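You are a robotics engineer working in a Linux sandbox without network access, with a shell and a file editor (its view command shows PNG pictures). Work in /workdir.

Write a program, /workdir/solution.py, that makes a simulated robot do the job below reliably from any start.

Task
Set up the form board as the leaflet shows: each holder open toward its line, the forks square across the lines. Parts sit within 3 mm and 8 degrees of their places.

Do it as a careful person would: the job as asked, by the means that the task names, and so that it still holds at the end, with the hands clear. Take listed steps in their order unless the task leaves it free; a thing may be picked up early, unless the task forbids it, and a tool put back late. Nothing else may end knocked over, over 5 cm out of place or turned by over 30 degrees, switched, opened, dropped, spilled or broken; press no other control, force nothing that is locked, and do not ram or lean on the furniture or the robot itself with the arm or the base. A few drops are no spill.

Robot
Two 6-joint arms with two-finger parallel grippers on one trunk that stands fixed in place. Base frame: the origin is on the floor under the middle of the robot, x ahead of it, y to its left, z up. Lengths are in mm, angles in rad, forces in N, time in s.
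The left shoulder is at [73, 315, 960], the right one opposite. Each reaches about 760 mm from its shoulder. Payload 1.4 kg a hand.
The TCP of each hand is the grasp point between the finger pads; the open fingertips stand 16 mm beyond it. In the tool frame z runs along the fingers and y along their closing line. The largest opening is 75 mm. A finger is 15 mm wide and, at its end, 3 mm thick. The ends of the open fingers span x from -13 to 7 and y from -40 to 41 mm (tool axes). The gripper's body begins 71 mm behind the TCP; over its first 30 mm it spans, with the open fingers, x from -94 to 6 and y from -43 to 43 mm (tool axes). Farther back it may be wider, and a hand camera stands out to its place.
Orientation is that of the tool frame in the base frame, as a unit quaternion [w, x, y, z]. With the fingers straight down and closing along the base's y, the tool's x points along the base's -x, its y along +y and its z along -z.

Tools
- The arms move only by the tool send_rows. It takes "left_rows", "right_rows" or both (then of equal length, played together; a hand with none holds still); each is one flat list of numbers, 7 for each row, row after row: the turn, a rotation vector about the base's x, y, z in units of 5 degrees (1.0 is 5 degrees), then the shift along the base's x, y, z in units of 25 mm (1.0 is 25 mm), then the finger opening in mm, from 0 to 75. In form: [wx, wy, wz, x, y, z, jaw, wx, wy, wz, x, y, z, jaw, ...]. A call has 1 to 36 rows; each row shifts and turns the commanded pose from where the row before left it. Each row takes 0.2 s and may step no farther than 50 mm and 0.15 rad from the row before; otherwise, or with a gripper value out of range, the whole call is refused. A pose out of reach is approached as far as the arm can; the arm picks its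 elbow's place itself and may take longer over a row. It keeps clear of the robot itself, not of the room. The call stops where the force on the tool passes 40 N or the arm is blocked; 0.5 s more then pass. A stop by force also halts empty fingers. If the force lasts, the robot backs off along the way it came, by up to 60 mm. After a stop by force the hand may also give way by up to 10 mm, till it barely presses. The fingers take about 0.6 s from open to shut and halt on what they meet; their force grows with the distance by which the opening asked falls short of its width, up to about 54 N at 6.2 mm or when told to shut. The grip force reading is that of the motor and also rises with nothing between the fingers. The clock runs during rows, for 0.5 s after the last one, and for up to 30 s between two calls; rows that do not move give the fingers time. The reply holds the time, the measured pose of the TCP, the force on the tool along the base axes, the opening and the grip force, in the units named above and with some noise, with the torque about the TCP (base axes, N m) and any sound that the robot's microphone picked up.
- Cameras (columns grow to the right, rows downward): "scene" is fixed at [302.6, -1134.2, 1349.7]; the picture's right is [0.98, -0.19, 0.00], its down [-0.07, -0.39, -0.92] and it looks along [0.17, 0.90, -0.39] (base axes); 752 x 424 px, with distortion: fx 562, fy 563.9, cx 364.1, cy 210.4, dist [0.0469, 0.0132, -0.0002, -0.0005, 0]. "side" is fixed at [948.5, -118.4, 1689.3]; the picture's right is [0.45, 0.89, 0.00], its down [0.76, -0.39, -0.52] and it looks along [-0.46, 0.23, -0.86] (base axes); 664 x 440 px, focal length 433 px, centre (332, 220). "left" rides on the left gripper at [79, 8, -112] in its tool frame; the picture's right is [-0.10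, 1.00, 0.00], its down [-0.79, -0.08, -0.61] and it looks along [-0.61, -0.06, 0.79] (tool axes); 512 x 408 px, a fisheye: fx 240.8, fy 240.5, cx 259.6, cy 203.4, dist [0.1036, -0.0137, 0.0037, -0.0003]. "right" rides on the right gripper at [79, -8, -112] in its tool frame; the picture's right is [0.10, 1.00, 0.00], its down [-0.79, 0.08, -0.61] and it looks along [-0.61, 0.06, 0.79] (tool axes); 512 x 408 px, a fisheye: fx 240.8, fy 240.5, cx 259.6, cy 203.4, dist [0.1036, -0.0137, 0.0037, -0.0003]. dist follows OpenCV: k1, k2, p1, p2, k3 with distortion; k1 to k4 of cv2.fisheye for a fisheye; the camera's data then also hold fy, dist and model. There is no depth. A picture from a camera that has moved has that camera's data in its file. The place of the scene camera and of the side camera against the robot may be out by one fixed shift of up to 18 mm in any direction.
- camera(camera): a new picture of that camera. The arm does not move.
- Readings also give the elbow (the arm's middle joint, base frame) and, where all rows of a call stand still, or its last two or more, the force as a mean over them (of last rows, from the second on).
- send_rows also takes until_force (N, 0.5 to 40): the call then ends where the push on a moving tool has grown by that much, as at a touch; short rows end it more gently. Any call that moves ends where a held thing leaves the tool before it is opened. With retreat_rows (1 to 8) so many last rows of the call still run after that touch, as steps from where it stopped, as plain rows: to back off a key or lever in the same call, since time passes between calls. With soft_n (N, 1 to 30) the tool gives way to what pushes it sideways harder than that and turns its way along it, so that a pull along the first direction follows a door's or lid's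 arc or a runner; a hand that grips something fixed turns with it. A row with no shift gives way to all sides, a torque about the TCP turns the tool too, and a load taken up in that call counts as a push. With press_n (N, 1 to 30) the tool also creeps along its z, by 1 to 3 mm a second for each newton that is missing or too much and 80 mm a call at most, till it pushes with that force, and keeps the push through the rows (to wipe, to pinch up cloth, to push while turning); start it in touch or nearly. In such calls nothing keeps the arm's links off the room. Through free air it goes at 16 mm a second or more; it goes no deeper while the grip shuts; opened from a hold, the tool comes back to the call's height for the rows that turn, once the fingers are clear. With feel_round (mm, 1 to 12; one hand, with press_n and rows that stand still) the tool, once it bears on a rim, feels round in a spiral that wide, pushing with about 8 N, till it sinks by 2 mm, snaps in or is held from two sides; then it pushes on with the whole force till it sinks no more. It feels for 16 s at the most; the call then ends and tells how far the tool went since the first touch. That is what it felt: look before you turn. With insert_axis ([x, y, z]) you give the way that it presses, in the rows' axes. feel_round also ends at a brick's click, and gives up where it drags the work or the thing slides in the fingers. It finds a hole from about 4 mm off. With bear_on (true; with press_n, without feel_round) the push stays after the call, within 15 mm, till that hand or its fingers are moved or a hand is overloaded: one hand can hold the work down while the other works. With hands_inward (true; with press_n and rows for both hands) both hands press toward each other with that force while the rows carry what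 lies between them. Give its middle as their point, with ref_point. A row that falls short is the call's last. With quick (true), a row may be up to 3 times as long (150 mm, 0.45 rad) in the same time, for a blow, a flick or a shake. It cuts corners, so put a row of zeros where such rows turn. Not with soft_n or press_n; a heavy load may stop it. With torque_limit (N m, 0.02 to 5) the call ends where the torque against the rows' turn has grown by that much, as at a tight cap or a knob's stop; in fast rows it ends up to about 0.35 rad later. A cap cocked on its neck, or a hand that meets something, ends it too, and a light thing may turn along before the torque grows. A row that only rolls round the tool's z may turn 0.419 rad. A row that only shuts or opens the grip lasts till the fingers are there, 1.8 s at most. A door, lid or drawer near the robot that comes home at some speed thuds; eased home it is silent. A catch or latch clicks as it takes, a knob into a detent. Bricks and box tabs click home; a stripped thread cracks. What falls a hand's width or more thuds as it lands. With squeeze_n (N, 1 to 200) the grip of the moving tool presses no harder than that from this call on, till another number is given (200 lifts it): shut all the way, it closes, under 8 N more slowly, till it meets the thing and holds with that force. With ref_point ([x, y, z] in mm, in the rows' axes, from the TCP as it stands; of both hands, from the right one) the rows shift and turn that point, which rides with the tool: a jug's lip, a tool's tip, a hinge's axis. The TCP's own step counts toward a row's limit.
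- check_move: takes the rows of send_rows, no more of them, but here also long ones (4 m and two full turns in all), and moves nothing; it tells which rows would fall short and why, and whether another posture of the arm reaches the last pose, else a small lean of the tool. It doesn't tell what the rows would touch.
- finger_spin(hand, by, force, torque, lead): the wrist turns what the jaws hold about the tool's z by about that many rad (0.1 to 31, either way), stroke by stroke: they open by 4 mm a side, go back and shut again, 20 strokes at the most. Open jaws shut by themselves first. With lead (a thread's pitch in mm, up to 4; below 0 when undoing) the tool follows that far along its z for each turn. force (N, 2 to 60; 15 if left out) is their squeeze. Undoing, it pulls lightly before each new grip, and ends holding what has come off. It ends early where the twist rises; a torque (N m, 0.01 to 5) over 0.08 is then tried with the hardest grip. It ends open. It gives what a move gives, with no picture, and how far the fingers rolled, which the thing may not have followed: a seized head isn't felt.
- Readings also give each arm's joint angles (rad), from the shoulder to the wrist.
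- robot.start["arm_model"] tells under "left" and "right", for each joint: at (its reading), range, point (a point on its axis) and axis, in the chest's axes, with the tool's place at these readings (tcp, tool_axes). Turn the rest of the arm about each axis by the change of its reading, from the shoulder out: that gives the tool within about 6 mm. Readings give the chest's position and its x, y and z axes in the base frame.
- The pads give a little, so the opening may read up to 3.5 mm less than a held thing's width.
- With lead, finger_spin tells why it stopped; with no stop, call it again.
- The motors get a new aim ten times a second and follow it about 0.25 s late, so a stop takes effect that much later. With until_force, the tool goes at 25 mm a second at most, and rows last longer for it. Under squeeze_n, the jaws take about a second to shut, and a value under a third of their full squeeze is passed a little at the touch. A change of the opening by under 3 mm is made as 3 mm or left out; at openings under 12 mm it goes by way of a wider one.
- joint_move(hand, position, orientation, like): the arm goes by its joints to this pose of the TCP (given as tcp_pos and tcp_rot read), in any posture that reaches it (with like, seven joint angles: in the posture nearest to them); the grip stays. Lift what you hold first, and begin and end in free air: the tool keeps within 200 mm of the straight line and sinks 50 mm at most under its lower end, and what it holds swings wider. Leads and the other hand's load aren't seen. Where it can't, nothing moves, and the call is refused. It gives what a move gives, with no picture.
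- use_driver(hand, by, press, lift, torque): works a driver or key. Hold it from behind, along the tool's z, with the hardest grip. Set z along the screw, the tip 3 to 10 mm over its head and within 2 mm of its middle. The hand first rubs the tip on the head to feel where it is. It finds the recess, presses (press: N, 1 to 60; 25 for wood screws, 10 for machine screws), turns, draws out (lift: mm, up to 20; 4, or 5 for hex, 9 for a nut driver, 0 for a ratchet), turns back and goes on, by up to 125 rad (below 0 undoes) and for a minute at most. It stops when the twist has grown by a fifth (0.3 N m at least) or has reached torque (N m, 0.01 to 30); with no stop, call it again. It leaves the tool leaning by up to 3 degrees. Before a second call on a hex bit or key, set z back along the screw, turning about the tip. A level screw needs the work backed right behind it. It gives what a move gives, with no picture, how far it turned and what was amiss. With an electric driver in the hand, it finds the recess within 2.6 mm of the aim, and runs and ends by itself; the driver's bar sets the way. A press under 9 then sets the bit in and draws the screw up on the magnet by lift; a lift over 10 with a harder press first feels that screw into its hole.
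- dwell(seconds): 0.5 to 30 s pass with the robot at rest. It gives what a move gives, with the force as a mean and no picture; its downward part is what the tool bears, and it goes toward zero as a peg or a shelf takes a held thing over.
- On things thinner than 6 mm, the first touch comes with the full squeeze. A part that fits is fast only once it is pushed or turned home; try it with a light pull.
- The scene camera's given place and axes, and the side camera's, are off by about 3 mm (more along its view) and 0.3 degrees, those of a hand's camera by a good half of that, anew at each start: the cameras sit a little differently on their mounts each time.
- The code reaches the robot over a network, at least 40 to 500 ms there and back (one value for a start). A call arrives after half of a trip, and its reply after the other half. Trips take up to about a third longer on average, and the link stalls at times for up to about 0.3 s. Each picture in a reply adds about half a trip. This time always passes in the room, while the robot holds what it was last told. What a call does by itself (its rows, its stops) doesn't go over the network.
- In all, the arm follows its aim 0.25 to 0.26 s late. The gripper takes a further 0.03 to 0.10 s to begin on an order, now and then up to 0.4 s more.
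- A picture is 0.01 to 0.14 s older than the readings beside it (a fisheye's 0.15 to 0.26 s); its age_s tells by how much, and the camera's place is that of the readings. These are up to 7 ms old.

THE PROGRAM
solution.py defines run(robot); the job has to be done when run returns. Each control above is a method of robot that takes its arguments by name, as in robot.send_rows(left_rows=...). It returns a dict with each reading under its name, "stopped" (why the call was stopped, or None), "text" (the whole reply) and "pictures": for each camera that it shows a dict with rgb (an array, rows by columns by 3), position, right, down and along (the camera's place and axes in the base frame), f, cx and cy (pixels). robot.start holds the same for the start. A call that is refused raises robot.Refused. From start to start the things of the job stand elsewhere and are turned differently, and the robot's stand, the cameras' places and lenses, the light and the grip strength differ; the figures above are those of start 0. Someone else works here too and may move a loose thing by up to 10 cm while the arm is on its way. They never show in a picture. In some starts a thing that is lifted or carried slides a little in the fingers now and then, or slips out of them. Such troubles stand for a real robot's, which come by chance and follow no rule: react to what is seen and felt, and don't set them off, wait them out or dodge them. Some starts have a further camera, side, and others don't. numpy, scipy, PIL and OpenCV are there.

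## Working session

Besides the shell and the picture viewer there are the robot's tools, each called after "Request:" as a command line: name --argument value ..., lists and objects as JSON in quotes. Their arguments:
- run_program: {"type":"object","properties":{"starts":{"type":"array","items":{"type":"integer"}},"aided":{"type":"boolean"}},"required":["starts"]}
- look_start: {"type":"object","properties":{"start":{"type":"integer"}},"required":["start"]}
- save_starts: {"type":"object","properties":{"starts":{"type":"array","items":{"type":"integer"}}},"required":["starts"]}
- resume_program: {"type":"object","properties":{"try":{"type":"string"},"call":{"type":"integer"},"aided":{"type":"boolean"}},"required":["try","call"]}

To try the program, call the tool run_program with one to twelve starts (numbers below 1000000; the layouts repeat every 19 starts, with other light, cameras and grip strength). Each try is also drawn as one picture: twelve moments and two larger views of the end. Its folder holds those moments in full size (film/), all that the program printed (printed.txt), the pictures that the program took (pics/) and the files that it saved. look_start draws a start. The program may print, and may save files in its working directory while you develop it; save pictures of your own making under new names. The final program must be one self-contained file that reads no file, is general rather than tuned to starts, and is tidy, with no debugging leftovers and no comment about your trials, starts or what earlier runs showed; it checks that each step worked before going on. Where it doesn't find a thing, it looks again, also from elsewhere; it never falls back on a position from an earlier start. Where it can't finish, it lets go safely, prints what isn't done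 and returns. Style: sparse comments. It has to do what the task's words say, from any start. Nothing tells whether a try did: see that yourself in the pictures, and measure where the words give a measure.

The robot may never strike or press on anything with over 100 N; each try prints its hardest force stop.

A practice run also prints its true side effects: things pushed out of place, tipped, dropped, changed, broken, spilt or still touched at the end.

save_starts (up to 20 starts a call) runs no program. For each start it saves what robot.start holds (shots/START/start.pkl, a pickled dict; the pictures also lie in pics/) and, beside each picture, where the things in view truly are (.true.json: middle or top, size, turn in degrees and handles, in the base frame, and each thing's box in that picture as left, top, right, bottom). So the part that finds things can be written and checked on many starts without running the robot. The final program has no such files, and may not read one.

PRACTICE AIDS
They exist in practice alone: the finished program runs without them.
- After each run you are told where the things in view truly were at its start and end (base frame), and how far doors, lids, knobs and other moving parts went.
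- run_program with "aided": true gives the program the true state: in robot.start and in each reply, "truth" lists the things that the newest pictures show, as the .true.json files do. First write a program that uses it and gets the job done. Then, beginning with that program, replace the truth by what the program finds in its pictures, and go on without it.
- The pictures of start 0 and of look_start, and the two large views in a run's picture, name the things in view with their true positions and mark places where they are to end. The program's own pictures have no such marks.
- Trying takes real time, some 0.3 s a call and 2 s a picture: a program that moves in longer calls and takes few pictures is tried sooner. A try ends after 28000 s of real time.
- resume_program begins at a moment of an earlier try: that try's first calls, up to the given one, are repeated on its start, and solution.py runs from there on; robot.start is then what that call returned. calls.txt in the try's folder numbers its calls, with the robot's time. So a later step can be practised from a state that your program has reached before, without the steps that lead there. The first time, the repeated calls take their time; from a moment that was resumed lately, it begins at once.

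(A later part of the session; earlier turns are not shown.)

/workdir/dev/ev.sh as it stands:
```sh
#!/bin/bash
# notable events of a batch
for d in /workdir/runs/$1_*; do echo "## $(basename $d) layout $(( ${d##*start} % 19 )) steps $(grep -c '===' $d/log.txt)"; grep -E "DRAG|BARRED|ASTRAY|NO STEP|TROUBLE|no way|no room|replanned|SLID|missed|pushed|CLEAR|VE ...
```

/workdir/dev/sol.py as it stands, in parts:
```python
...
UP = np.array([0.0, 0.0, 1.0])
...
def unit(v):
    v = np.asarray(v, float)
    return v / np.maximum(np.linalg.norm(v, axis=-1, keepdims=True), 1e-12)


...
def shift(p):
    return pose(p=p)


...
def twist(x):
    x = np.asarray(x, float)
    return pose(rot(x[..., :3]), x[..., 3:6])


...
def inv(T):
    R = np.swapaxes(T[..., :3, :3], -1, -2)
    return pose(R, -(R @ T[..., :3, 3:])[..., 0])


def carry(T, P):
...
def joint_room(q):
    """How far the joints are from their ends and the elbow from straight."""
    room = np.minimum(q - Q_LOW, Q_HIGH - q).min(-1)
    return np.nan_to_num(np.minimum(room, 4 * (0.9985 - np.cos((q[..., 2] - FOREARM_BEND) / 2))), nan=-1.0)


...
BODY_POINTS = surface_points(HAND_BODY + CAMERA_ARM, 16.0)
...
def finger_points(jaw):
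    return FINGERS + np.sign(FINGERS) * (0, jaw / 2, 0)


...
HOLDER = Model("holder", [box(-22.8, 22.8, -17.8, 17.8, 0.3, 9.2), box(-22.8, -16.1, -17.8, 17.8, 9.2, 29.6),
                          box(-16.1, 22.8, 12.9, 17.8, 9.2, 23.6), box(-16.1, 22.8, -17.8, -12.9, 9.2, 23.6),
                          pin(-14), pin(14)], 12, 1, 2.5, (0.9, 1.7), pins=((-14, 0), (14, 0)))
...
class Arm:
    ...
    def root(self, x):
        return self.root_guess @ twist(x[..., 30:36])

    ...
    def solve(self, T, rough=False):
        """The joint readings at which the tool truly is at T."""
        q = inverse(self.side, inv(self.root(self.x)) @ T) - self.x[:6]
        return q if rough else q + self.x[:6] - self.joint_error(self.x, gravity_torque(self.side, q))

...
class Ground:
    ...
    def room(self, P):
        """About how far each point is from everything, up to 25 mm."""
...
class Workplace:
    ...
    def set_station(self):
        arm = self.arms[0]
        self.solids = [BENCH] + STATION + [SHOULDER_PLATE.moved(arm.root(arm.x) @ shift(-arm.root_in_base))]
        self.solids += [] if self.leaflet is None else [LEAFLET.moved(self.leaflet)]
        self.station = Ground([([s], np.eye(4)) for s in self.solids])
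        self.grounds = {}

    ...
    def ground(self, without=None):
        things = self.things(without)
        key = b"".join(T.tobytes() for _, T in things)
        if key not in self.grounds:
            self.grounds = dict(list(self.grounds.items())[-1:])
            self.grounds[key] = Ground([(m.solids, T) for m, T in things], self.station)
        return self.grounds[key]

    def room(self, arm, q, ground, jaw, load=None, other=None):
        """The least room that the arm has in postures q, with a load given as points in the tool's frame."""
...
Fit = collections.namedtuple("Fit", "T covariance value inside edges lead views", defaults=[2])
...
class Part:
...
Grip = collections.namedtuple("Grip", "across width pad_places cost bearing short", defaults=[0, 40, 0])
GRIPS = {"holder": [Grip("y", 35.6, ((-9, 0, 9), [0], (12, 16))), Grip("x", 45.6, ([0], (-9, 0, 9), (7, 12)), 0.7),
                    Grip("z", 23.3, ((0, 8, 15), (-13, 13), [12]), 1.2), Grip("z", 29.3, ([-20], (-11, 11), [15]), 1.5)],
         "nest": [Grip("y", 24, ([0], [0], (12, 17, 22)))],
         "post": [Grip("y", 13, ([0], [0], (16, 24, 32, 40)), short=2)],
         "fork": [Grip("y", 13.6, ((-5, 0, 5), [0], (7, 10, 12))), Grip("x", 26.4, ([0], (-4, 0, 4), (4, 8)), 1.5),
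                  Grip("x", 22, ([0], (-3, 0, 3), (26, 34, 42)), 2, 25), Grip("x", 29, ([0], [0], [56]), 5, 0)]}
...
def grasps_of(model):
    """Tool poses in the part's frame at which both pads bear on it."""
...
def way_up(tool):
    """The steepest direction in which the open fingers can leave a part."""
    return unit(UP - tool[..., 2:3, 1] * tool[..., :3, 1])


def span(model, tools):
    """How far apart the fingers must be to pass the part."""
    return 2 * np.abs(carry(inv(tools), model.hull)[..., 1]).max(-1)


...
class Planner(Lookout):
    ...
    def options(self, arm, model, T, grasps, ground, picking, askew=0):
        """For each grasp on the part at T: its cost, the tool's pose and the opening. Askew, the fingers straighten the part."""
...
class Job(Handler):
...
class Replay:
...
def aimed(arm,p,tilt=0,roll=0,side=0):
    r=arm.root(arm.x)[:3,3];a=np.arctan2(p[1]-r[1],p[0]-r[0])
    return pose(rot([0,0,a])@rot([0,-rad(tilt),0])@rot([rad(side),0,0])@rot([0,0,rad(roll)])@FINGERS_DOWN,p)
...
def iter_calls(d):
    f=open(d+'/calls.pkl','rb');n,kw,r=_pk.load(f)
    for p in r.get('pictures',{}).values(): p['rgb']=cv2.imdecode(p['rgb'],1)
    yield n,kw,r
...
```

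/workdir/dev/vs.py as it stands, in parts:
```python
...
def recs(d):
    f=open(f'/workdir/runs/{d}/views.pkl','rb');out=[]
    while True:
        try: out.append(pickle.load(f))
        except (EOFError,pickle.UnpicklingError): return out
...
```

Request:
run_program --starts '[158,160,161,163,165,167]' --aided true

```text
start 158: the program ran to its end; ended at 998 s after 548 calls; force stops 0; side effects: none; picture: runs/024_start158/film.png
truly, at the start (base frame, mm): clip nest middle [483.0, 359.0, 762.0], turned 35.0 degrees; clip nest middle [315.0, 343.0, 762.0], turned 17.0 degrees; guide post middle [518.0, 155.0, 776.0], turned 127.0 degrees; guide post middle [627.0, 129.0, 776.0], turned 33.0 degrees; guide post middle [655.0, 229.0, 776.0], turned 3.0 degrees; guide post middle [398.0, 173.0, 760.0], turned 8.0 degrees; routing fork middle [485.0, 262.0, 783.0], turned -90.0 degrees; routing fork middle [485.0, 208.0, 783.0], turned -90.0 degrees; routing fork middle [535.0, 262.0, 783.0], turned -90.0 degrees; routing fork middle [535.0, 208.0, 783.0], turned -90.0 degrees; routing fork middle [585.0, 262.0, 783.0], turned -90.0 degrees; connector holder middle [635.0, -460.0, 762.0], turned 114.0 degrees; connector holder middle [470.0, -547.0, 762.0], turned -100.0 degrees; connector holder middle [555.0, -564.0, 762.0], turned 18.0 degrees; connector holder middle [567.0, -362.0, 768.0], turned 117.0 degrees
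truly, at the end (base frame, mm): clip nest middle [460.0, -78.0, 768.0], turned -14.0 degrees; clip nest middle [370.0, -248.0, 768.0], turned 7.0 degrees; guide post middle [489.0, -208.0, 782.0], turned 148.0 degrees; guide post middle [485.0, -6.0, 782.0], turned 23.0 degrees; guide post middle [405.0, -161.0, 782.0], turned -56.0 degrees; guide post middle [433.0, -112.0, 782.0], turned -80.0 degrees; routing fork middle [460.0, 40.0, 783.0], turned -90.0 degrees; routing fork middle [495.0, -255.0, 783.0], turned 135.0 degrees; routing fork middle [460.0, -175.0, 783.0], turned -91.0 degrees; routing fork middle [526.0, -30.0, 783.0], turned 0.0 degrees; routing fork middle [370.0, -205.0, 783.0], turned -90.0 degrees; connector holder middle [460.0, 100.0, 768.0], turned 90.0 degrees; connector holder middle [578.0, -30.0, 768.0], turned 0.0 degrees; connector holder middle [370.0, -302.0, 768.0], turned -90.0 degrees; connector holder middle [540.0, -300.0, 768.0], turned -45.0 degrees
VERDICT ok [0.4 1. ]
calls 548 clock 997.8 cpu 144

start 160: the program ran to its end; ended at 957 s after 456 calls; force stops 0; side effects: none; picture: runs/024_start160/film.png
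truly, at the start (base frame, mm): clip nest middle [270.0, 357.0, 752.0], turned 60.0 degrees; clip nest middle [462.0, 210.0, 762.0], turned 157.0 degrees; guide post middle [545.0, 209.0, 776.0], turned 25.0 degrees; guide post middle [594.0, 343.0, 780.0], turned 175.0 degrees; guide post middle [336.0, 211.0, 777.0], turned -75.0 degrees; guide post middle [663.0, 186.0, 776.0], turned 157.0 degrees; routing fork middle [485.0, 312.0, 783.0], turned -90.0 degrees; routing fork middle [485.0, 258.0, 783.0], turned -90.0 degrees; routing fork middle [535.0, 312.0, 783.0], turned -90.0 degrees; routing fork middle [535.0, 258.0, 783.0], turned -90.0 degrees; routing fork middle [585.0, 312.0, 783.0], turned -90.0 degrees; connector holder middle [617.0, -437.0, 762.0], turned -3.0 degrees; connector holder middle [387.0, -309.0, 768.0], turned 35.0 degrees; connector holder middle [458.0, -459.0, 762.0], turned -178.0 degrees; connector holder middle [510.0, -310.0, 767.0], turned 78.0 degrees
truly, at the end (base frame, mm): clip nest middle [370.0, -198.0, 768.0], turned -134.0 degrees; clip nest middle [460.0, -28.0, 768.0], turned -120.0 degrees; guide post middle [433.0, -62.0, 782.0], turned -27.0 degrees; guide post middle [485.0, 44.0, 782.0], turned 134.0 degrees; guide post middle [489.0, -158.0, 782.0], turned -118.0 degrees; guide post middle [405.0, -111.0, 782.0], turned 159.0 degrees; routing fork middle [460.0, 90.0, 783.0], turned -90.0 degrees; routing fork middle [495.0, -205.0, 783.0], turned -45.0 degrees; routing fork middle [460.0, -125.0, 783.0], turned -90.0 degrees; routing fork middle [526.0, 20.0, 783.0], turned 0.0 degrees; routing fork middle [370.0, -155.0, 783.0], turned -90.0 degrees; connector holder middle [460.0, 150.0, 768.0],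 turned 90.0 degrees; connector holder middle [578.0, 20.0, 768.0], turned 0.0 degrees; connector holder middle [370.0, -251.0, 768.0], turned -90.0 degrees; connector holder middle [540.0, -250.0, 768.0], turned -45.0 degrees
VERDICT ok [1.02 0.  ]
calls 456 clock 956.4 cpu 126

start 161: the program ran to its end; ended at 1085 s after 557 calls; force stops 0; side effects: none; picture: runs/024_start161/film.png
truly, at the start (base frame, mm): clip nest middle [570.0, 224.0, 762.0], turned 67.0 degrees; clip nest middle [246.0, 124.0, 762.0], turned -111.0 degrees; guide post middle [274.0, 327.0, 776.0], turned -34.0 degrees; guide post middle [336.0, 346.0, 776.0], turned -152.0 degrees; guide post middle [467.0, 369.0, 776.0], turned -86.0 degrees; guide post middle [578.0, -58.0, 776.0], turned -129.0 degrees; routing fork middle [435.0, 262.0, 783.0], turned -90.0 degrees; routing fork middle [435.0, 208.0, 783.0], turned -90.0 degrees; routing fork middle [485.0, 262.0, 783.0], turned -90.0 degrees; routing fork middle [485.0, 208.0, 783.0], turned -90.0 degrees; routing fork middle [535.0, 262.0, 783.0], turned -90.0 degrees; connector holder middle [609.0, -310.0, 758.0], turned -109.0 degrees; connector holder middle [700.0, -377.0, 762.0], turned -82.0 degrees; connector holder middle [251.0, -497.0, 762.0], turned 158.0 degrees; connector holder middle [361.0, -359.0, 758.0], turned -2.0 degrees
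truly, at the end (base frame, mm): clip nest middle [320.0, -248.0, 768.0], turned -61.0 degrees; clip nest middle [410.0, -78.0, 768.0], turned 153.0 degrees; guide post middle [355.0, -161.0, 782.0], turned 51.0 degrees; guide post middle [435.0, -6.0, 782.0], turned -2.0 degrees; guide post middle [383.0, -112.0, 782.0], turned 23.0 degrees; guide post middle [439.0, -208.0, 782.0], turned -124.0 degrees; routing fork middle [320.0, -205.0, 783.0], turned 90.0 degrees; routing fork middle [410.0, -175.0, 783.0], turned -89.0 degrees; routing fork middle [410.0, 40.0, 783.0], turned -90.0 degrees; routing fork middle [445.0, -255.0, 783.0], turned -46.0 degrees; routing fork middle [476.0, -30.0, 783.0], turned 0.0 degrees; connector holder middle [410.0, 100.0, 768.0], turned 90.0 degrees; connector holder middle [528.0, -30.0, 768.0], turned 0.0 degrees; connector holder middle [320.0, -302.0, 768.0], turned -90.0 degrees; connector holder middle [490.0, -300.0, 768.0], turned -45.0 degrees
VERDICT ok [0.4 1. ]
calls 557 clock 1084.2 cpu 150

start 163: the program ran to its end; ended at 1600 s after 718 calls; force stops 0; side effects: none; picture: runs/024_start163/film.png
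truly, at the start (base frame, mm): clip nest middle [454.0, 416.0, 762.0], turned -32.0 degrees; clip nest middle [370.0, 150.0, 762.0], turned -167.0 degrees; guide post middle [531.0, 419.0, 776.0], turned 56.0 degrees; guide post middle [422.0, 364.0, 776.0], turned 169.0 degrees; guide post middle [510.0, 208.0, 776.0], turned -47.0 degrees; guide post middle [382.0, 251.0, 776.0], turned 98.0 degrees; routing fork middle [585.0, 312.0, 783.0], turned -90.0 degrees; routing fork middle [585.0, 258.0, 783.0], turned -90.0 degrees; routing fork middle [635.0, 312.0, 783.0], turned -90.0 degrees; routing fork middle [635.0, 258.0, 783.0], turned -90.0 degrees; routing fork middle [685.0, 312.0, 783.0], turned -90.0 degrees; connector holder middle [381.0, -306.0, 762.0], turned 53.0 degrees; connector holder middle [510.0, -317.0, 763.0], turned -23.0 degrees; connector holder middle [761.0, -109.0, 758.0], turned -97.0 degrees; connector holder middle [377.0, -222.0, 758.0], turned -36.0 degrees
truly, at the end (base frame, mm): clip nest middle [470.0, -198.0, 768.0], turned -10.0 degrees; clip nest middle [560.0, -28.0, 768.0], turned 119.0 degrees; guide post middle [505.0, -111.0, 782.0], turned 130.0 degrees; guide post middle [585.0, 44.0, 782.0], turned -64.0 degrees; guide post middle [533.0, -62.0, 782.0], turned -161.0 degrees; guide post middle [589.0, -158.0, 782.0], turned 75.0 degrees; routing fork middle [626.0, 20.0, 783.0], turned 0.0 degrees; routing fork middle [595.0, -205.0, 783.0], turned -45.0 degrees; routing fork middle [560.0, 90.0, 783.0], turned -90.0 degrees; routing fork middle [560.0, -125.0, 783.0], turned -90.0 degrees; routing fork middle [470.0, -155.0, 783.0], turned -90.0 degrees; connector holder middle [560.0, 150.0, 768.0],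 turned 90.0 degrees; connector holder middle [678.0, 20.0, 768.0], turned -1.0 degrees; connector holder middle [774.0, -144.0, 758.0], turned -83.0 degrees; connector holder middle [640.0, -250.0, 768.0], turned -45.0 degrees
Not done: the yellow holder at (-90, -202) on the board
VERDICT BAD [('yellow', [-90.0, -202.0], np.float64(170.0), 45)] [170.01  45.  ]
calls 718 clock 1599.4 cpu 182

start 165: the program ran to its end; ended at 1157 s after 616 calls; force stops 0; side effects: none; picture: runs/024_start165/film.png
truly, at the start (base frame, mm): clip nest middle [332.0, 143.0, 762.0], turned -92.0 degrees; clip nest middle [593.0, 162.0, 753.0], turned -2.0 degrees; guide post middle [341.0, 184.0, 776.0], turned -63.0 degrees; guide post middle [488.0, 409.0, 776.0], turned -12.0 degrees; guide post middle [500.0, 338.0, 749.0], turned 15.0 degrees; guide post middle [586.0, 348.0, 776.0], turned 82.0 degrees; routing fork middle [535.0, 262.0, 783.0], turned -90.0 degrees; routing fork middle [535.0, 208.0, 783.0], turned -90.0 degrees; routing fork middle [585.0, 262.0, 783.0], turned -90.0 degrees; routing fork middle [585.0, 208.0, 783.0], turned -90.0 degrees; routing fork middle [635.0, 262.0, 783.0], turned -90.0 degrees; connector holder middle [331.0, -200.0, 762.0], turned -132.0 degrees; connector holder middle [411.0, -358.0, 758.0], turned 178.0 degrees; connector holder middle [543.0, -545.0, 762.0], turned 33.0 degrees; connector holder middle [457.0, -564.0, 762.0], turned -174.0 degrees
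truly, at the end (base frame, mm): clip nest middle [510.0, -78.0, 768.0], turned 178.0 degrees; clip nest middle [420.0, -248.0, 768.0], turned 178.0 degrees; guide post middle [539.0, -208.0, 782.0], turned 115.0 degrees; guide post middle [535.0, -6.0, 782.0], turned 151.0 degrees; guide post middle [455.0, -161.0, 782.0], turned -60.0 degrees; guide post middle [483.0, -112.0, 782.0], turned 166.0 degrees; routing fork middle [545.0, -255.0, 783.0], turned -46.0 degrees; routing fork middle [576.0, -29.0, 783.0], turned 1.0 degrees; routing fork middle [510.0, 40.0, 783.0], turned -90.0 degrees; routing fork middle [511.0, -175.0, 783.0], turned 90.0 degrees; routing fork middle [420.0, -205.0, 783.0], turned 90.0 degrees; connector holder middle [510.0, 100.0, 768.0], turned 90.0 degrees; connector holder middle [628.0, -29.0, 768.0], turned 0.0 degrees; connector holder middle [420.0, -302.0, 768.0], turned -89.0 degrees; connector holder middle [590.0, -300.0, 768.0], turned -45.0 degrees
VERDICT ok [1.02 1.  ]
calls 616 clock 1157.2 cpu 158

start 167: the program ran to its end; ended at 1091 s after 598 calls; force stops 0; side effects: none; picture: runs/024_start167/film.png
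truly, at the start (base frame, mm): clip nest middle [294.0, 299.0, 762.0], turned 109.0 degrees; clip nest middle [561.0, 313.0, 762.0], turned -52.0 degrees; guide post middle [500.0, 304.0, 776.0], turned -170.0 degrees; guide post middle [627.0, -140.0, 777.0], turned -111.0 degrees; guide post middle [678.0, 39.0, 776.0], turned -110.0 degrees; guide post middle [403.0, 291.0, 776.0], turned 34.0 degrees; routing fork middle [485.0, 212.0, 783.0], turned -90.0 degrees; routing fork middle [485.0, 158.0, 783.0], turned -90.0 degrees; routing fork middle [535.0, 212.0, 783.0], turned -90.0 degrees; routing fork middle [535.0, 158.0, 783.0], turned -90.0 degrees; routing fork middle [585.0, 212.0, 783.0], turned -90.0 degrees; connector holder middle [356.0, -409.0, 758.0], turned 179.0 degrees; connector holder middle [282.0, -389.0, 758.0], turned -17.0 degrees; connector holder middle [562.0, -537.0, 762.0], turned 59.0 degrees; connector holder middle [288.0, -230.0, 765.0], turned -170.0 degrees
truly, at the end (base frame, mm): clip nest middle [460.0, -128.0, 768.0], turned 103.0 degrees; clip nest middle [370.0, -298.0, 768.0], turned -17.0 degrees; guide post middle [433.0, -162.0, 782.0], turned 93.0 degrees; guide post middle [489.0, -258.0, 782.0], turned -109.0 degrees; guide post middle [405.0, -211.0, 782.0], turned -149.0 degrees; guide post middle [485.0, -56.0, 782.0], turned 5.0 degrees; routing fork middle [370.0, -255.0, 783.0], turned -90.0 degrees; routing fork middle [495.0, -305.0, 783.0], turned -46.0 degrees; routing fork middle [460.0, -225.0, 783.0], turned -90.0 degrees; routing fork middle [526.0, -80.0, 783.0], turned 0.0 degrees; routing fork middle [460.0, -10.0, 783.0], turned -89.0 degrees; connector holder middle [460.0, 50.0, 768.0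], turned 90.0 degrees; connector holder middle [578.0, -80.0, 768.0], turned 0.0 degrees; connector holder middle [370.0, -352.0, 768.0], turned -90.0 degrees; connector holder middle [540.0, -350.0, 768.0], turned -45.0 degrees
VERDICT ok [0.4 1. ]
calls 598 clock 1091.0 cpu 157
```

```bash
cd /workdir && bash dev/ev.sh 024 14 170; grep -nE "yellow|DRAG|drag|NO STEP|no way|no room" runs/024_start163/log.txt | sed -E 's/ +/ /g' | cut -c1-260 | head -50
```

```text
## 024_start158 layout 6 steps 20
[68] no way to the place [inf]
[68] replanned [-92.9 43.56 14. ] 4.97902617367843
VERDICT ok [0.4 1. ]
## 024_start160 layout 8 steps 17
[162] pushed [-0.86 0.83 4.47] [ 3.7 -4.9 -0.8]
VERDICT ok [1.02 0. ]
## 024_start161 layout 9 steps 22
[246] === black [125 362 8] tilt 0 left cost 2.7 tool tilt 0 grasp at [-5. 0. 12.] dir [ 0. 0. -1.] y [0. 1. 0.] CLEAR [-75. 35. 0.] t 488 cpu 88
[270] === black [ 74 308 8] tilt 0 left cost 2.1 tool tilt 0 grasp at [-5. 0. 12.] dir [ 0. 0. -1.] y [0. 1. 0.] CLEAR [ 80. 150. 0.] t 534 cpu 91
VERDICT ok [0.4 1. ]
## 024_start163 layout 11 steps 31
[49] stock 14 {'black': 1} open 15 leaflet [233. 28.] views 16
[170] === DRAG yellow [204.06 -60.36 -2.04] [-24.75 -53.97 0. ] [ 0.42 -0.53 0.74 198.38 -0.89 -0.39 0.22 -48.54 0.18 -0.75 -0.64 27.67]
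[192] === DRAG yellow [203.54 -99.25 3.82] [-28.45 -16.67 0. ] [ -0.16 0.64 0.75 189.16 0.99 0.05 0.16 -113.95 0.06 0.77 -0.64 43.25]
[207] === DRAG yellow [207.25 -96.59 1.2 ] [-35.93 77.85 0. ] [ -0.15 0.64 0.76 195.55 0.99 0.05 0.15 -117.31 0.06 0.77 -0.64 37.78]
[222] === DRAG yellow [209.72 -96.07 1.06] [-38.41 83.23 0. ] [ -0.15 0.64 0.76 199.6 0.99 0.05 0.15 -116.51 0.06 0.77 -0.64 37.92]
[233] === DRAG yellow [212.46 -96.17 0.57] [-42.01 91.33 0. ] [ -0.15 0.64 0.76 201.03 0.99 0.05 0.15 -116.21 0.06 0.77 -0.64 37.63]
[246] === DRAG yellow [213.92 -94.94 0.96] [-42.16 91.27 0. ] [ -0.15 0.64 0.76 203.91 0.99 0.05 0.15 -117.98 0.06 0.77 -0.64 37.48]
[261] === NO STEP yellow [([216, -94, 0], 0)]
[267] === NO STEP yellow [([216, -93, 0], 0)]
[655] === NO STEP yellow [([216, -94, 0], 0)]
[661] === NO STEP yellow [([216, -94, 1], 0)]
[684] === NO STEP yellow [([216, -94, 0], 0)]
[692] === NO STEP yellow [([217, -94, 0], 0)]
VERDICT BAD [('yellow', [-90.0, -202.0], np.float64(170.0), 45)] [170.01 45. ]
## 024_start165 layout 13 steps 22
VERDICT ok [1.02 1. ]
## 024_start167 layout 15 steps 22
[493] hold missed w 12.9 SLID [ 5.6 -2.1 -0.9] alt [ 5.6 -2.1 -0.9] gain 0.12 of 0.46 err [0.2 0.5 1.5] tilt 7/2 dyaw 1.0
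VERDICT ok [0.4 1. ]
4:[49] yellow [204.9 -60.1 -1.9] tilt 88 yaw 82.2 [0.81 0.6 0.37 0.1 4. ]
18:[72] inspected yellow [204.1 -60.4 -2. ] tilt 89 yaw 81.4 [1.09 0.68 0.57 0.13 2. ] err [-1.1 -0.7 -0.1] tilt 89/90 dyaw -1.6 
58:[170] === DRAG yellow [204.06 -60.36 -2.04] [-24.75 -53.97 0. ] [ 0.42 -0.53 0.74 198.38 -0.89 -0.39 0.22 -48.54 0.18 -0.75 -0.64 27.67]
59:[184] dragged [-33.82 -60.22 -0. ] [ 8.4 3.5 -1.2]
60:[192] review yellow [ 173.62 -114.56 -2.04] [-0.57 -0.07 0.89 1.09] [0.92 0.6 0.32 0.09 1. ] [29.52 1.23]
61:[192] inspected yellow [203.5 -99.2 3.8] tilt 42 yaw 74.5 [0.86 0.55 0.35 0. 2. ] err [-3.3 -2. 2.7] tilt 42/42 dyaw -10.5 
62:[192] === DRAG yellow [203.54 -99.25 3.82] [-28.45 -16.67 0. ] [ -0.16 0.64 0.75 189.16 0.99 0.05 0.16 -113.95 0.06 0.77 -0.64 43.25]
63:[199] dragged [-14.12 -2.81 -0. ] [-2.6 -0.9 2. ]
64:[204] review yellow [ 190.83 -101.78 3.82] [-0.03 -0.03 0.77 0.86] [0.64 0.33 0.53 0.06 1. ] [7.19 0.38]
65:[207] inspected yellow [207.3 -96.6 1.2] tilt 42 yaw 87.8 [0.83 0.55 0.61 0.03 2. ] err [-0.5 0.6 0.1] tilt 42/42 dyaw 1.8 
66:[207] === DRAG yellow [207.25 -96.59 1.2 ] [-35.93 77.85 0. ] [ -0.15 0.64 0.76 195.55 0.99 0.05 0.15 -117.31 0.06 0.77 -0.64 37.78]
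67:[214] dragged [-6.82 0.34 -0. ] [1.5 0.8 2. ]
68:[222] inspected yellow [209.7 -96.1 1.1] tilt 44 yaw 90.0 [1.05 0.57 0.57 0.09 2. ] err [-1.2 -0. 0. ] tilt 44/42 dyaw 1.0 
69:[222] === DRAG yellow [209.72 -96.07 1.06] [-38.41 83.23 0. ] [ -0.15 0.64 0.76 199.6 0.99 0.05 0.15 -116.51 0.06 0.77 -0.64 37.92]
70:[226] dragged [-9.93 -1.86 -0. ] [-12.8 -1.8 3. ]
71:[230] review yellow [200.78 -97.74 1.06] [ 0.25 -0.07 1. 1.05] [1.1 0.53 0.81 0.15 1. ] [11.57 0.06]
72:[233] inspected yellow [212.5 -96.2 0.6] tilt 41 yaw 90.7 [1.01 0.55 0.65 0.12 2. ] err [ 0.7 -0.2 -0.6] tilt 41/42 dyaw 0.7 
73:[233] === DRAG yellow [212.46 -96.17 0.57] [-42.01 91.33 0. ] [ -0.15 0.64 0.76 201.03 0.99 0.05 0.15 -116.21 0.06 0.77 -0.64 37.63]
74:[238] dragged [-7.03 0.19 -0. ] [ 0. -0.2 3.1]
75:[243] review yellow [206.13 -96. 0.57] [0.34 0.08 1. 1.01] [1.16 0.56 0.49 0.13 1. ] [7.46 0.05]
76:[246] inspected yellow [213.9 -94.9 1. ] tilt 41 yaw 94.2 [1.08 0.58 0.52 0.11 2. ] err [ 0.2 -0.1 -0.2] tilt 41/42 dyaw 1.2 
77:[246] === DRAG yellow [213.92 -94.94 0.96] [-42.16 91.27 0. ] [ -0.15 0.64 0.76 203.91 0.99 0.05 0.15 -117.98 0.06 0.77 -0.64 37.48]
78:[253] dragged [-7.53 -1.39 -0. ] [-9.5 -1.4 3.7]
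79:[261] review yellow [207.14 -96.19 0.96] [0.28 0.03 1. 1.08] [1.18 0.59 0.5 0.25 1. ] [9.59 0.08]
80:[261] inspected yellow [217. -94. 0.8] tilt 41 yaw 98.1 [1.14 0.56 0.56 0.14 2. ] err [ 0.2 -0.4 -0.4] tilt 41/42 dyaw 1.1 
81:[261] === NO STEP yellow [([216, -94, 0], 0)]
82:[267] inspected yellow [216.8 -93.9 0.8] tilt 41 yaw 97.4 [1.06 0.57 0.62 0.16 2. ] err [ 0.1 -0.2 -0.3] tilt 41/42 dyaw 0.4 
83:[267] === NO STEP yellow [([216, -93, 0], 0)]
84:[273] inspected yellow [216.2 -94.6 0.8] tilt 43 yaw 98.7 [1.06 0.56 0.59 0.06 2. ] err [-0.6 -1. -0.2] tilt 43/42 dyaw 1.7 
253:[655] yellow [216.2 -94.6 0.8] tilt 43 yaw 98.7 [1.06 0.56 0.59 0.06 2. ]
266:[655] === NO STEP yellow [([216, -94, 0], 0)]
267:[661] inspected yellow [216.4 -94.8 1.3] tilt 42 yaw 96.4 [0.99 0.52 0.6 0.1 2. ] err [-0.4 -1.2 0.2] tilt 42/42 dyaw -0.6 
268:[661] === NO STEP yellow [([216, -94, 1], 0)]
269:[667] inspected yellow [216.9 -94.5 0.9] tilt 42 yaw 97.0 [0.96 0.51 0.61 0.02 2. ] err [ 0.1 -0.8 -0.2] tilt 42/42 dyaw 0.0 
287:[684] yellow [216.9 -94.5 0.9] tilt 42 yaw 97.0 [0.96 0.51 0.61 0.02 2. ]
300:[684] === NO STEP yellow [([216, -94, 0], 0)]
301:[692] inspected yellow [217.1 -94.1 0.9] tilt 39 yaw 97.7 [1.16 0.59 0.56 0.25 2. ] err [ 0.5 -0.3 -0.4] tilt 39/42 dyaw 0.7 
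302:[692] === NO STEP yellow [([217, -94, 0], 0)]
303:[698] inspected yellow [216.4 -94.4 1. ] tilt 43 yaw 97.3 [1.06 0.55 0.56 0.1 2. ] err [-0.5 -0.7 -0.1] tilt 43/42 dyaw 0.3 
321:[715] yellow [216.4 -94.4 1. ] tilt 43 yaw 97.3 [1.06 0.55 0.56 0.1 2. ]
334:VERDICT BAD [('yellow', [-90.0, -202.0], np.float64(170.0), 45)] [170.01 45. ]
```

```bash
cd /workdir && ls runs/024_start163/crops | sed -n 1,200p | awk -F_ '$1>60 && $1<275' | tr '\n' ' '; cat dev/y2.py; cd runs/024_start163/crops && python3 -c "
import cv2,numpy as np,glob
fs=[f for f in sorted(glob.glob('*ins.jpg')) if int(f[:4])<275]
ims=[cv2.putText(cv2.imread(f),f[:8],(4,14),0,.5,(0,0,255),1) for f in fs][:12]
while len(ims)%4: ims.append(ims[0]*0)
cv2.imwrite('/workdir/v/y163.png',np.vstack([np.hstack(ims[i:i+4]) for i in range(0,len(ims),4)]))"
```

```text
0072_ins.jpg 0075_bef.jpg 0079_hold.jpg 0084_hold.jpg 0090_rel.jpg 0096_ins.jpg 0101_bef.jpg 0106_hold.jpg 0110_hold.jpg 0119_rel.jpg 0124_bef.jpg 0130_hold.jpg 0135_hold.jpg 0141_rel.jpg 0149_ins.jpg 0152_bef.jpg 0157_hold.jpg 0161_hold.jpg 0170_rel.jpg 0192_ins.jpg 0207_ins.jpg 0222_ins.jpg 0233_ins.jpg 0246_ins.jpg 0261_ins.jpg 0267_ins.jpg 0273_ins.jpg _op=Job.open_places
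Job.open_places=lambda s:[p for p in _op(s) if p[0]=='yellow']
```

View /workdir/v/y163.png

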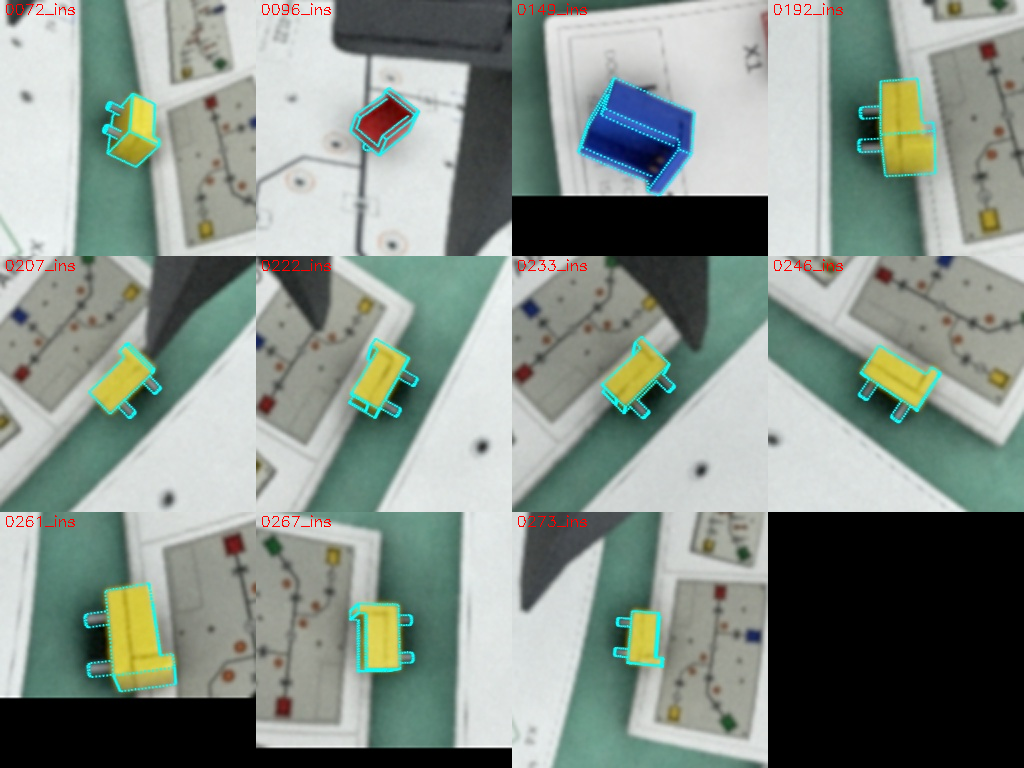

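```bash
cd /workdir/dev && cat > y3.py <<'EOF'
from vs import *
D='024_start163'
R=Replay.__new__(Replay);R.start=next(iter_calls('/workdir/runs/'+D))[2]
job=Job(R);rs=recs(D)
def state(n):
    r=[r for r in rs if r['n']<=n][-1]
    for a in job.arms:
        q=[x for x in rs if x['arm']==a.name and x['n']<=n][-1];a.x=q['x'];a.root_guess=q['root']@inv(twist(q['x'][30:36]))
    job.leaflet=r['leaflet'];job.set_station();job.parts=[Part(k,Fit(T,None,1,1,1,1),0) for k,T,_ in r['parts']]
    return next(p for p in job.parts if p.colour=='yellow')
if __name__=='__main__':
    p=state(170);arm=job.arms[0];root=arm.root(arm.x)[:3,3];print(root,p.T,arm.x[:6])
    for z in (-10,0,10,20):
        row=[]
        for tilt in (30,40,50,60,70,80):
            best=(0,0)
            for roll in (-115,-90,-45,0,45,90,115):
                r=np.arange(560,800,1.);P=root*(1,1,0)+np.outer(r,unit((704,190,0)))+z*UP
                q=arm.solve(np.array([aimed(arm,x,tilt,roll) for x in P]),True);ok=joint_room(q)>.0225
                if ok.any(): best=max(best,(r[ok].max(),roll))
            row.append(best)
        print(z,[(int(a),b) for a,b in row])
EOF
OMP_NUM_THREADS=1 python3 y3.py
```

```text
[-490.33 -255.01  194.64] [[  0.15  -0.02   0.99 192.19]
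 [  0.99   0.    -0.15 -58.57]
 [  0.     1.     0.02  -2.29]
 [  0.     0.     0.     1.  ]] [ 0.   -0.    0.    0.04 -0.05  0.03]
-10 [(667, 115), (698, 115), (722, 115), (738, 115), (743, 115), (747, 0)]
0 [(667, 115), (699, 115), (724, 115), (740, 115), (746, 115), (749, 0)]
10 [(667, 115), (699, 115), (725, 115), (742, 115), (748, 115), (751, 0)]
20 [(666, 115), (699, 115), (725, 115), (743, 115), (751, 115), (753, 0)]
```

```bash
cd /workdir/dev && cat > y4.py <<'EOF'
from y3 import *
import sol
base=list(GRIPS['holder']);print(len(grasps_of(HOLDER).tools))
cands={'pins':[Grip("x",35.4,([0],[0],(-7,-10,-13)),4,15)],
 'xcorner':[Grip("x",45.6,([0],(-14,14),(4,19)),4,20,3)],
 'ycorner':[Grip("y",35.6,((-19,19),[0],(4,19)),4,20,3)],
 'zcorner':[Grip("z",23.3,((0,8,15),(-15,15),[12]),4,15,4)],
 'base':base}
for n in (170,192,207,261):
    p=state(n);g=job.ground(p);print('state',n,p.centre)
    for k,G in cands.items():
        GRIPS['holder']=G;grasps_of.cache_clear();gr=grasps_of(HOLDER);out=[]
        for askew in (0,.2,.35,.5):
            c,t,o=job.options(job.arms[0],HOLDER,p.T,gr.tools,g,True,askew);j=(c+gr.costs).argmin()
            out.append('%d (%.1f tilt %.0f open %.0f)'%(np.isfinite(c).sum(),c[j]+gr.costs[j],np.degrees(np.arccos(-t[j,2,2])),o[j]) if np.isfinite(c).any() else '-')
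        print('  ',k,len(gr.tools),out)
EOF
OMP_NUM_THREADS=1 python3 y4.py
```

```text
1264
state 170 [204.06 -60.36  -2.04]
   pins 46 ['-', '-', '-', '-']
   xcorner 384 ['-', '-', '-', '-']
   ycorner 384 ['-', '-', '-', '-']
   zcorner 214 ['-', '-', '-', '-']
   base 1264 ['-', '-', '-', '-']
state 192 [ 173.62 -114.56   -2.04]
   pins 46 ['-', '-', '-', '-']
   xcorner 384 ['-', '1 (5.5 tilt 47 open 74)', '2 (5.6 tilt 47 open 75)', '2 (5.7 tilt 48 open 75)']
   ycorner 384 ['-', '-', '-', '-']
   zcorner 214 ['-', '-', '-', '-']
   base 1264 ['-', '2 (3.1 tilt 47 open 74)', '1 (3.3 tilt 47 open 75)', '1 (5.4 tilt 48 open 75)']
state 207 [195.37 -96.45   5.46]
   pins 46 ['-', '-', '-', '-']
   xcorner 384 ['-', '-', '-', '2 (6.4 tilt 51 open 75)']
   ycorner 384 ['-', '-', '-', '-']
   zcorner 214 ['-', '-', '-', '-']
   base 1264 ['-', '-', '-', '1 (6.5 tilt 51 open 75)']
state 261 [207.14 -96.19   0.96]
   pins 46 ['-', '-', '-', '-']
   xcorner 384 ['-', '-', '-', '-']
   ycorner 384 ['-', '-', '-', '-']
   zcorner 214 ['-', '-', '-', '-']
   base 1264 ['-', '-', '-', '-']
```

```bash
cd /workdir/dev && cat > y5.py <<'EOF'
from y3 import *
p=state(170);g=job.ground(p);arm=job.arms[0]
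GRIPS['holder']=[Grip("x",35.4,([0],[0],(-7,-10,-13)),4,10)];grasps_of.cache_clear();gr=grasps_of(HOLDER)
for G,c in zip(gr.tools,gr.costs):
    T=p.T@G
    if T[2,2]>-.2: continue
    q=arm.solve(shift(way_up(T)*np.array([0,35,75])[:,None])@T,True)
    print(T[:3,3].round(),'tilt %.0f'%np.degrees(np.arccos(-T[2,2])),'x',T[:3,0].round(1),'slack',joint_room(q),'body %.1f'%(g.room(carry(T,BODY_POINTS)).min()-3),'fing %.1f %.1f'%tuple(g.room(carry(T,finger_points(j))+3*UP).min() for j in (46,57)),span(HOLDER,G).round())
EOF
OMP_NUM_THREADS=1 python3 y5.py
```

```text
[182. -57.   4.] tilt 6 x [ 1.  -0.1 -0.1] slack [-1. -1. -1.] body -1.5 fing 10.4 10.4 46.0
[181. -57.   3.] tilt 1 x [ 1.  -0.1  0. ] slack [-1. -1. -1.] body 10.7 fing 10.9 8.6 46.0
[180. -57.   3.] tilt 9 x [ 1.  -0.1  0.2] slack [-1. -1. -1.] body 22.5 fing 7.5 7.5 46.0
[180. -57.   3.] tilt 16 x [ 0.9 -0.1  0.3] slack [-1. -1. -1.] body 22.5 fing 7.4 7.4 46.0
[180. -57.   3.] tilt 14 x [ 1.  -0.1 -0.2] slack [-1. -1. -1.] body -28.9 fing 9.9 9.9 46.0
[179. -57.   4.] tilt 6 x [ 1.  -0.1 -0.1] slack [-1. -1. -1.] body 0.2 fing 10.4 8.3 46.0
[178. -56.   3.] tilt 1 x [ 1.  -0.1  0. ] slack [-1. -1. -1.] body 15.0 fing 7.5 7.5 46.0
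[177. -56.   3.] tilt 9 x [ 1.  -0.1  0.2] slack [-1. -1. -1.] body 22.5 fing 7.5 7.5 46.0
[177. -56.   3.] tilt 16 x [ 0.9 -0.1  0.3] slack [-1. -1. -1.] body 22.5 fing 7.3 4.5 46.0
[176. -56.   3.] tilt 24 x [ 0.9 -0.1  0.4] slack [-1. -1. -1.] body 22.5 fing 4.3 4.3 46.0
[175. -56.   2.] tilt 31 x [ 0.8 -0.1  0.5] slack [-1. -1. -1.] body 10.1 fing 1.6 1.5 46.0
[175. -56.   1.] tilt 39 x [ 0.8 -0.1  0.6] slack [-0.66 -0.66 -0.66] body -5.7 fing -3.6 -3.6 46.0
[174. -56.   1.] tilt 46 x [ 0.7 -0.1  0.7] slack [-0.7 -0.7 -0.7] body -21.6 fing -16.9 -16.9 46.0
[174. -56.   0.] tilt 54 x [ 0.6 -0.1  0.8] slack [-0.74 -0.74 -0.74] body -37.2 fing -31.5 -31.6 46.0
[173. -56.  -2.] tilt 76 x [ 0.2 -0.   1. ] slack [-0.94 -0.94 -0.94] body -79.8 fing -71.3 -71.3 46.0
[174. -56.  -0.] tilt 76 x [-0.2  0.  -1. ] slack [0.28 0.33 0.35] body -74.8 fing 0.6 0.6 46.0
[174. -56.   1.] tilt 69 x [-0.4  0.1 -0.9] slack [0.21 0.24 0.24] body -56.8 fing 3.7 3.7 46.0
[175. -56.   1.] tilt 61 x [-0.5  0.1 -0.9] slack [0.1  0.11 0.09] body -37.9 fing 6.8 6.8 46.0
[175. -56.   2.] tilt 54 x [-0.6  0.1 -0.8] slack [-1. -1. -1.] body -18.5 fing 9.7 7.5 46.0
[176. -56.   2.] tilt 46 x [-0.7  0.1 -0.7] slack [-1. -1. -1.] body 1.1 fing 9.9 7.5 46.0
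```

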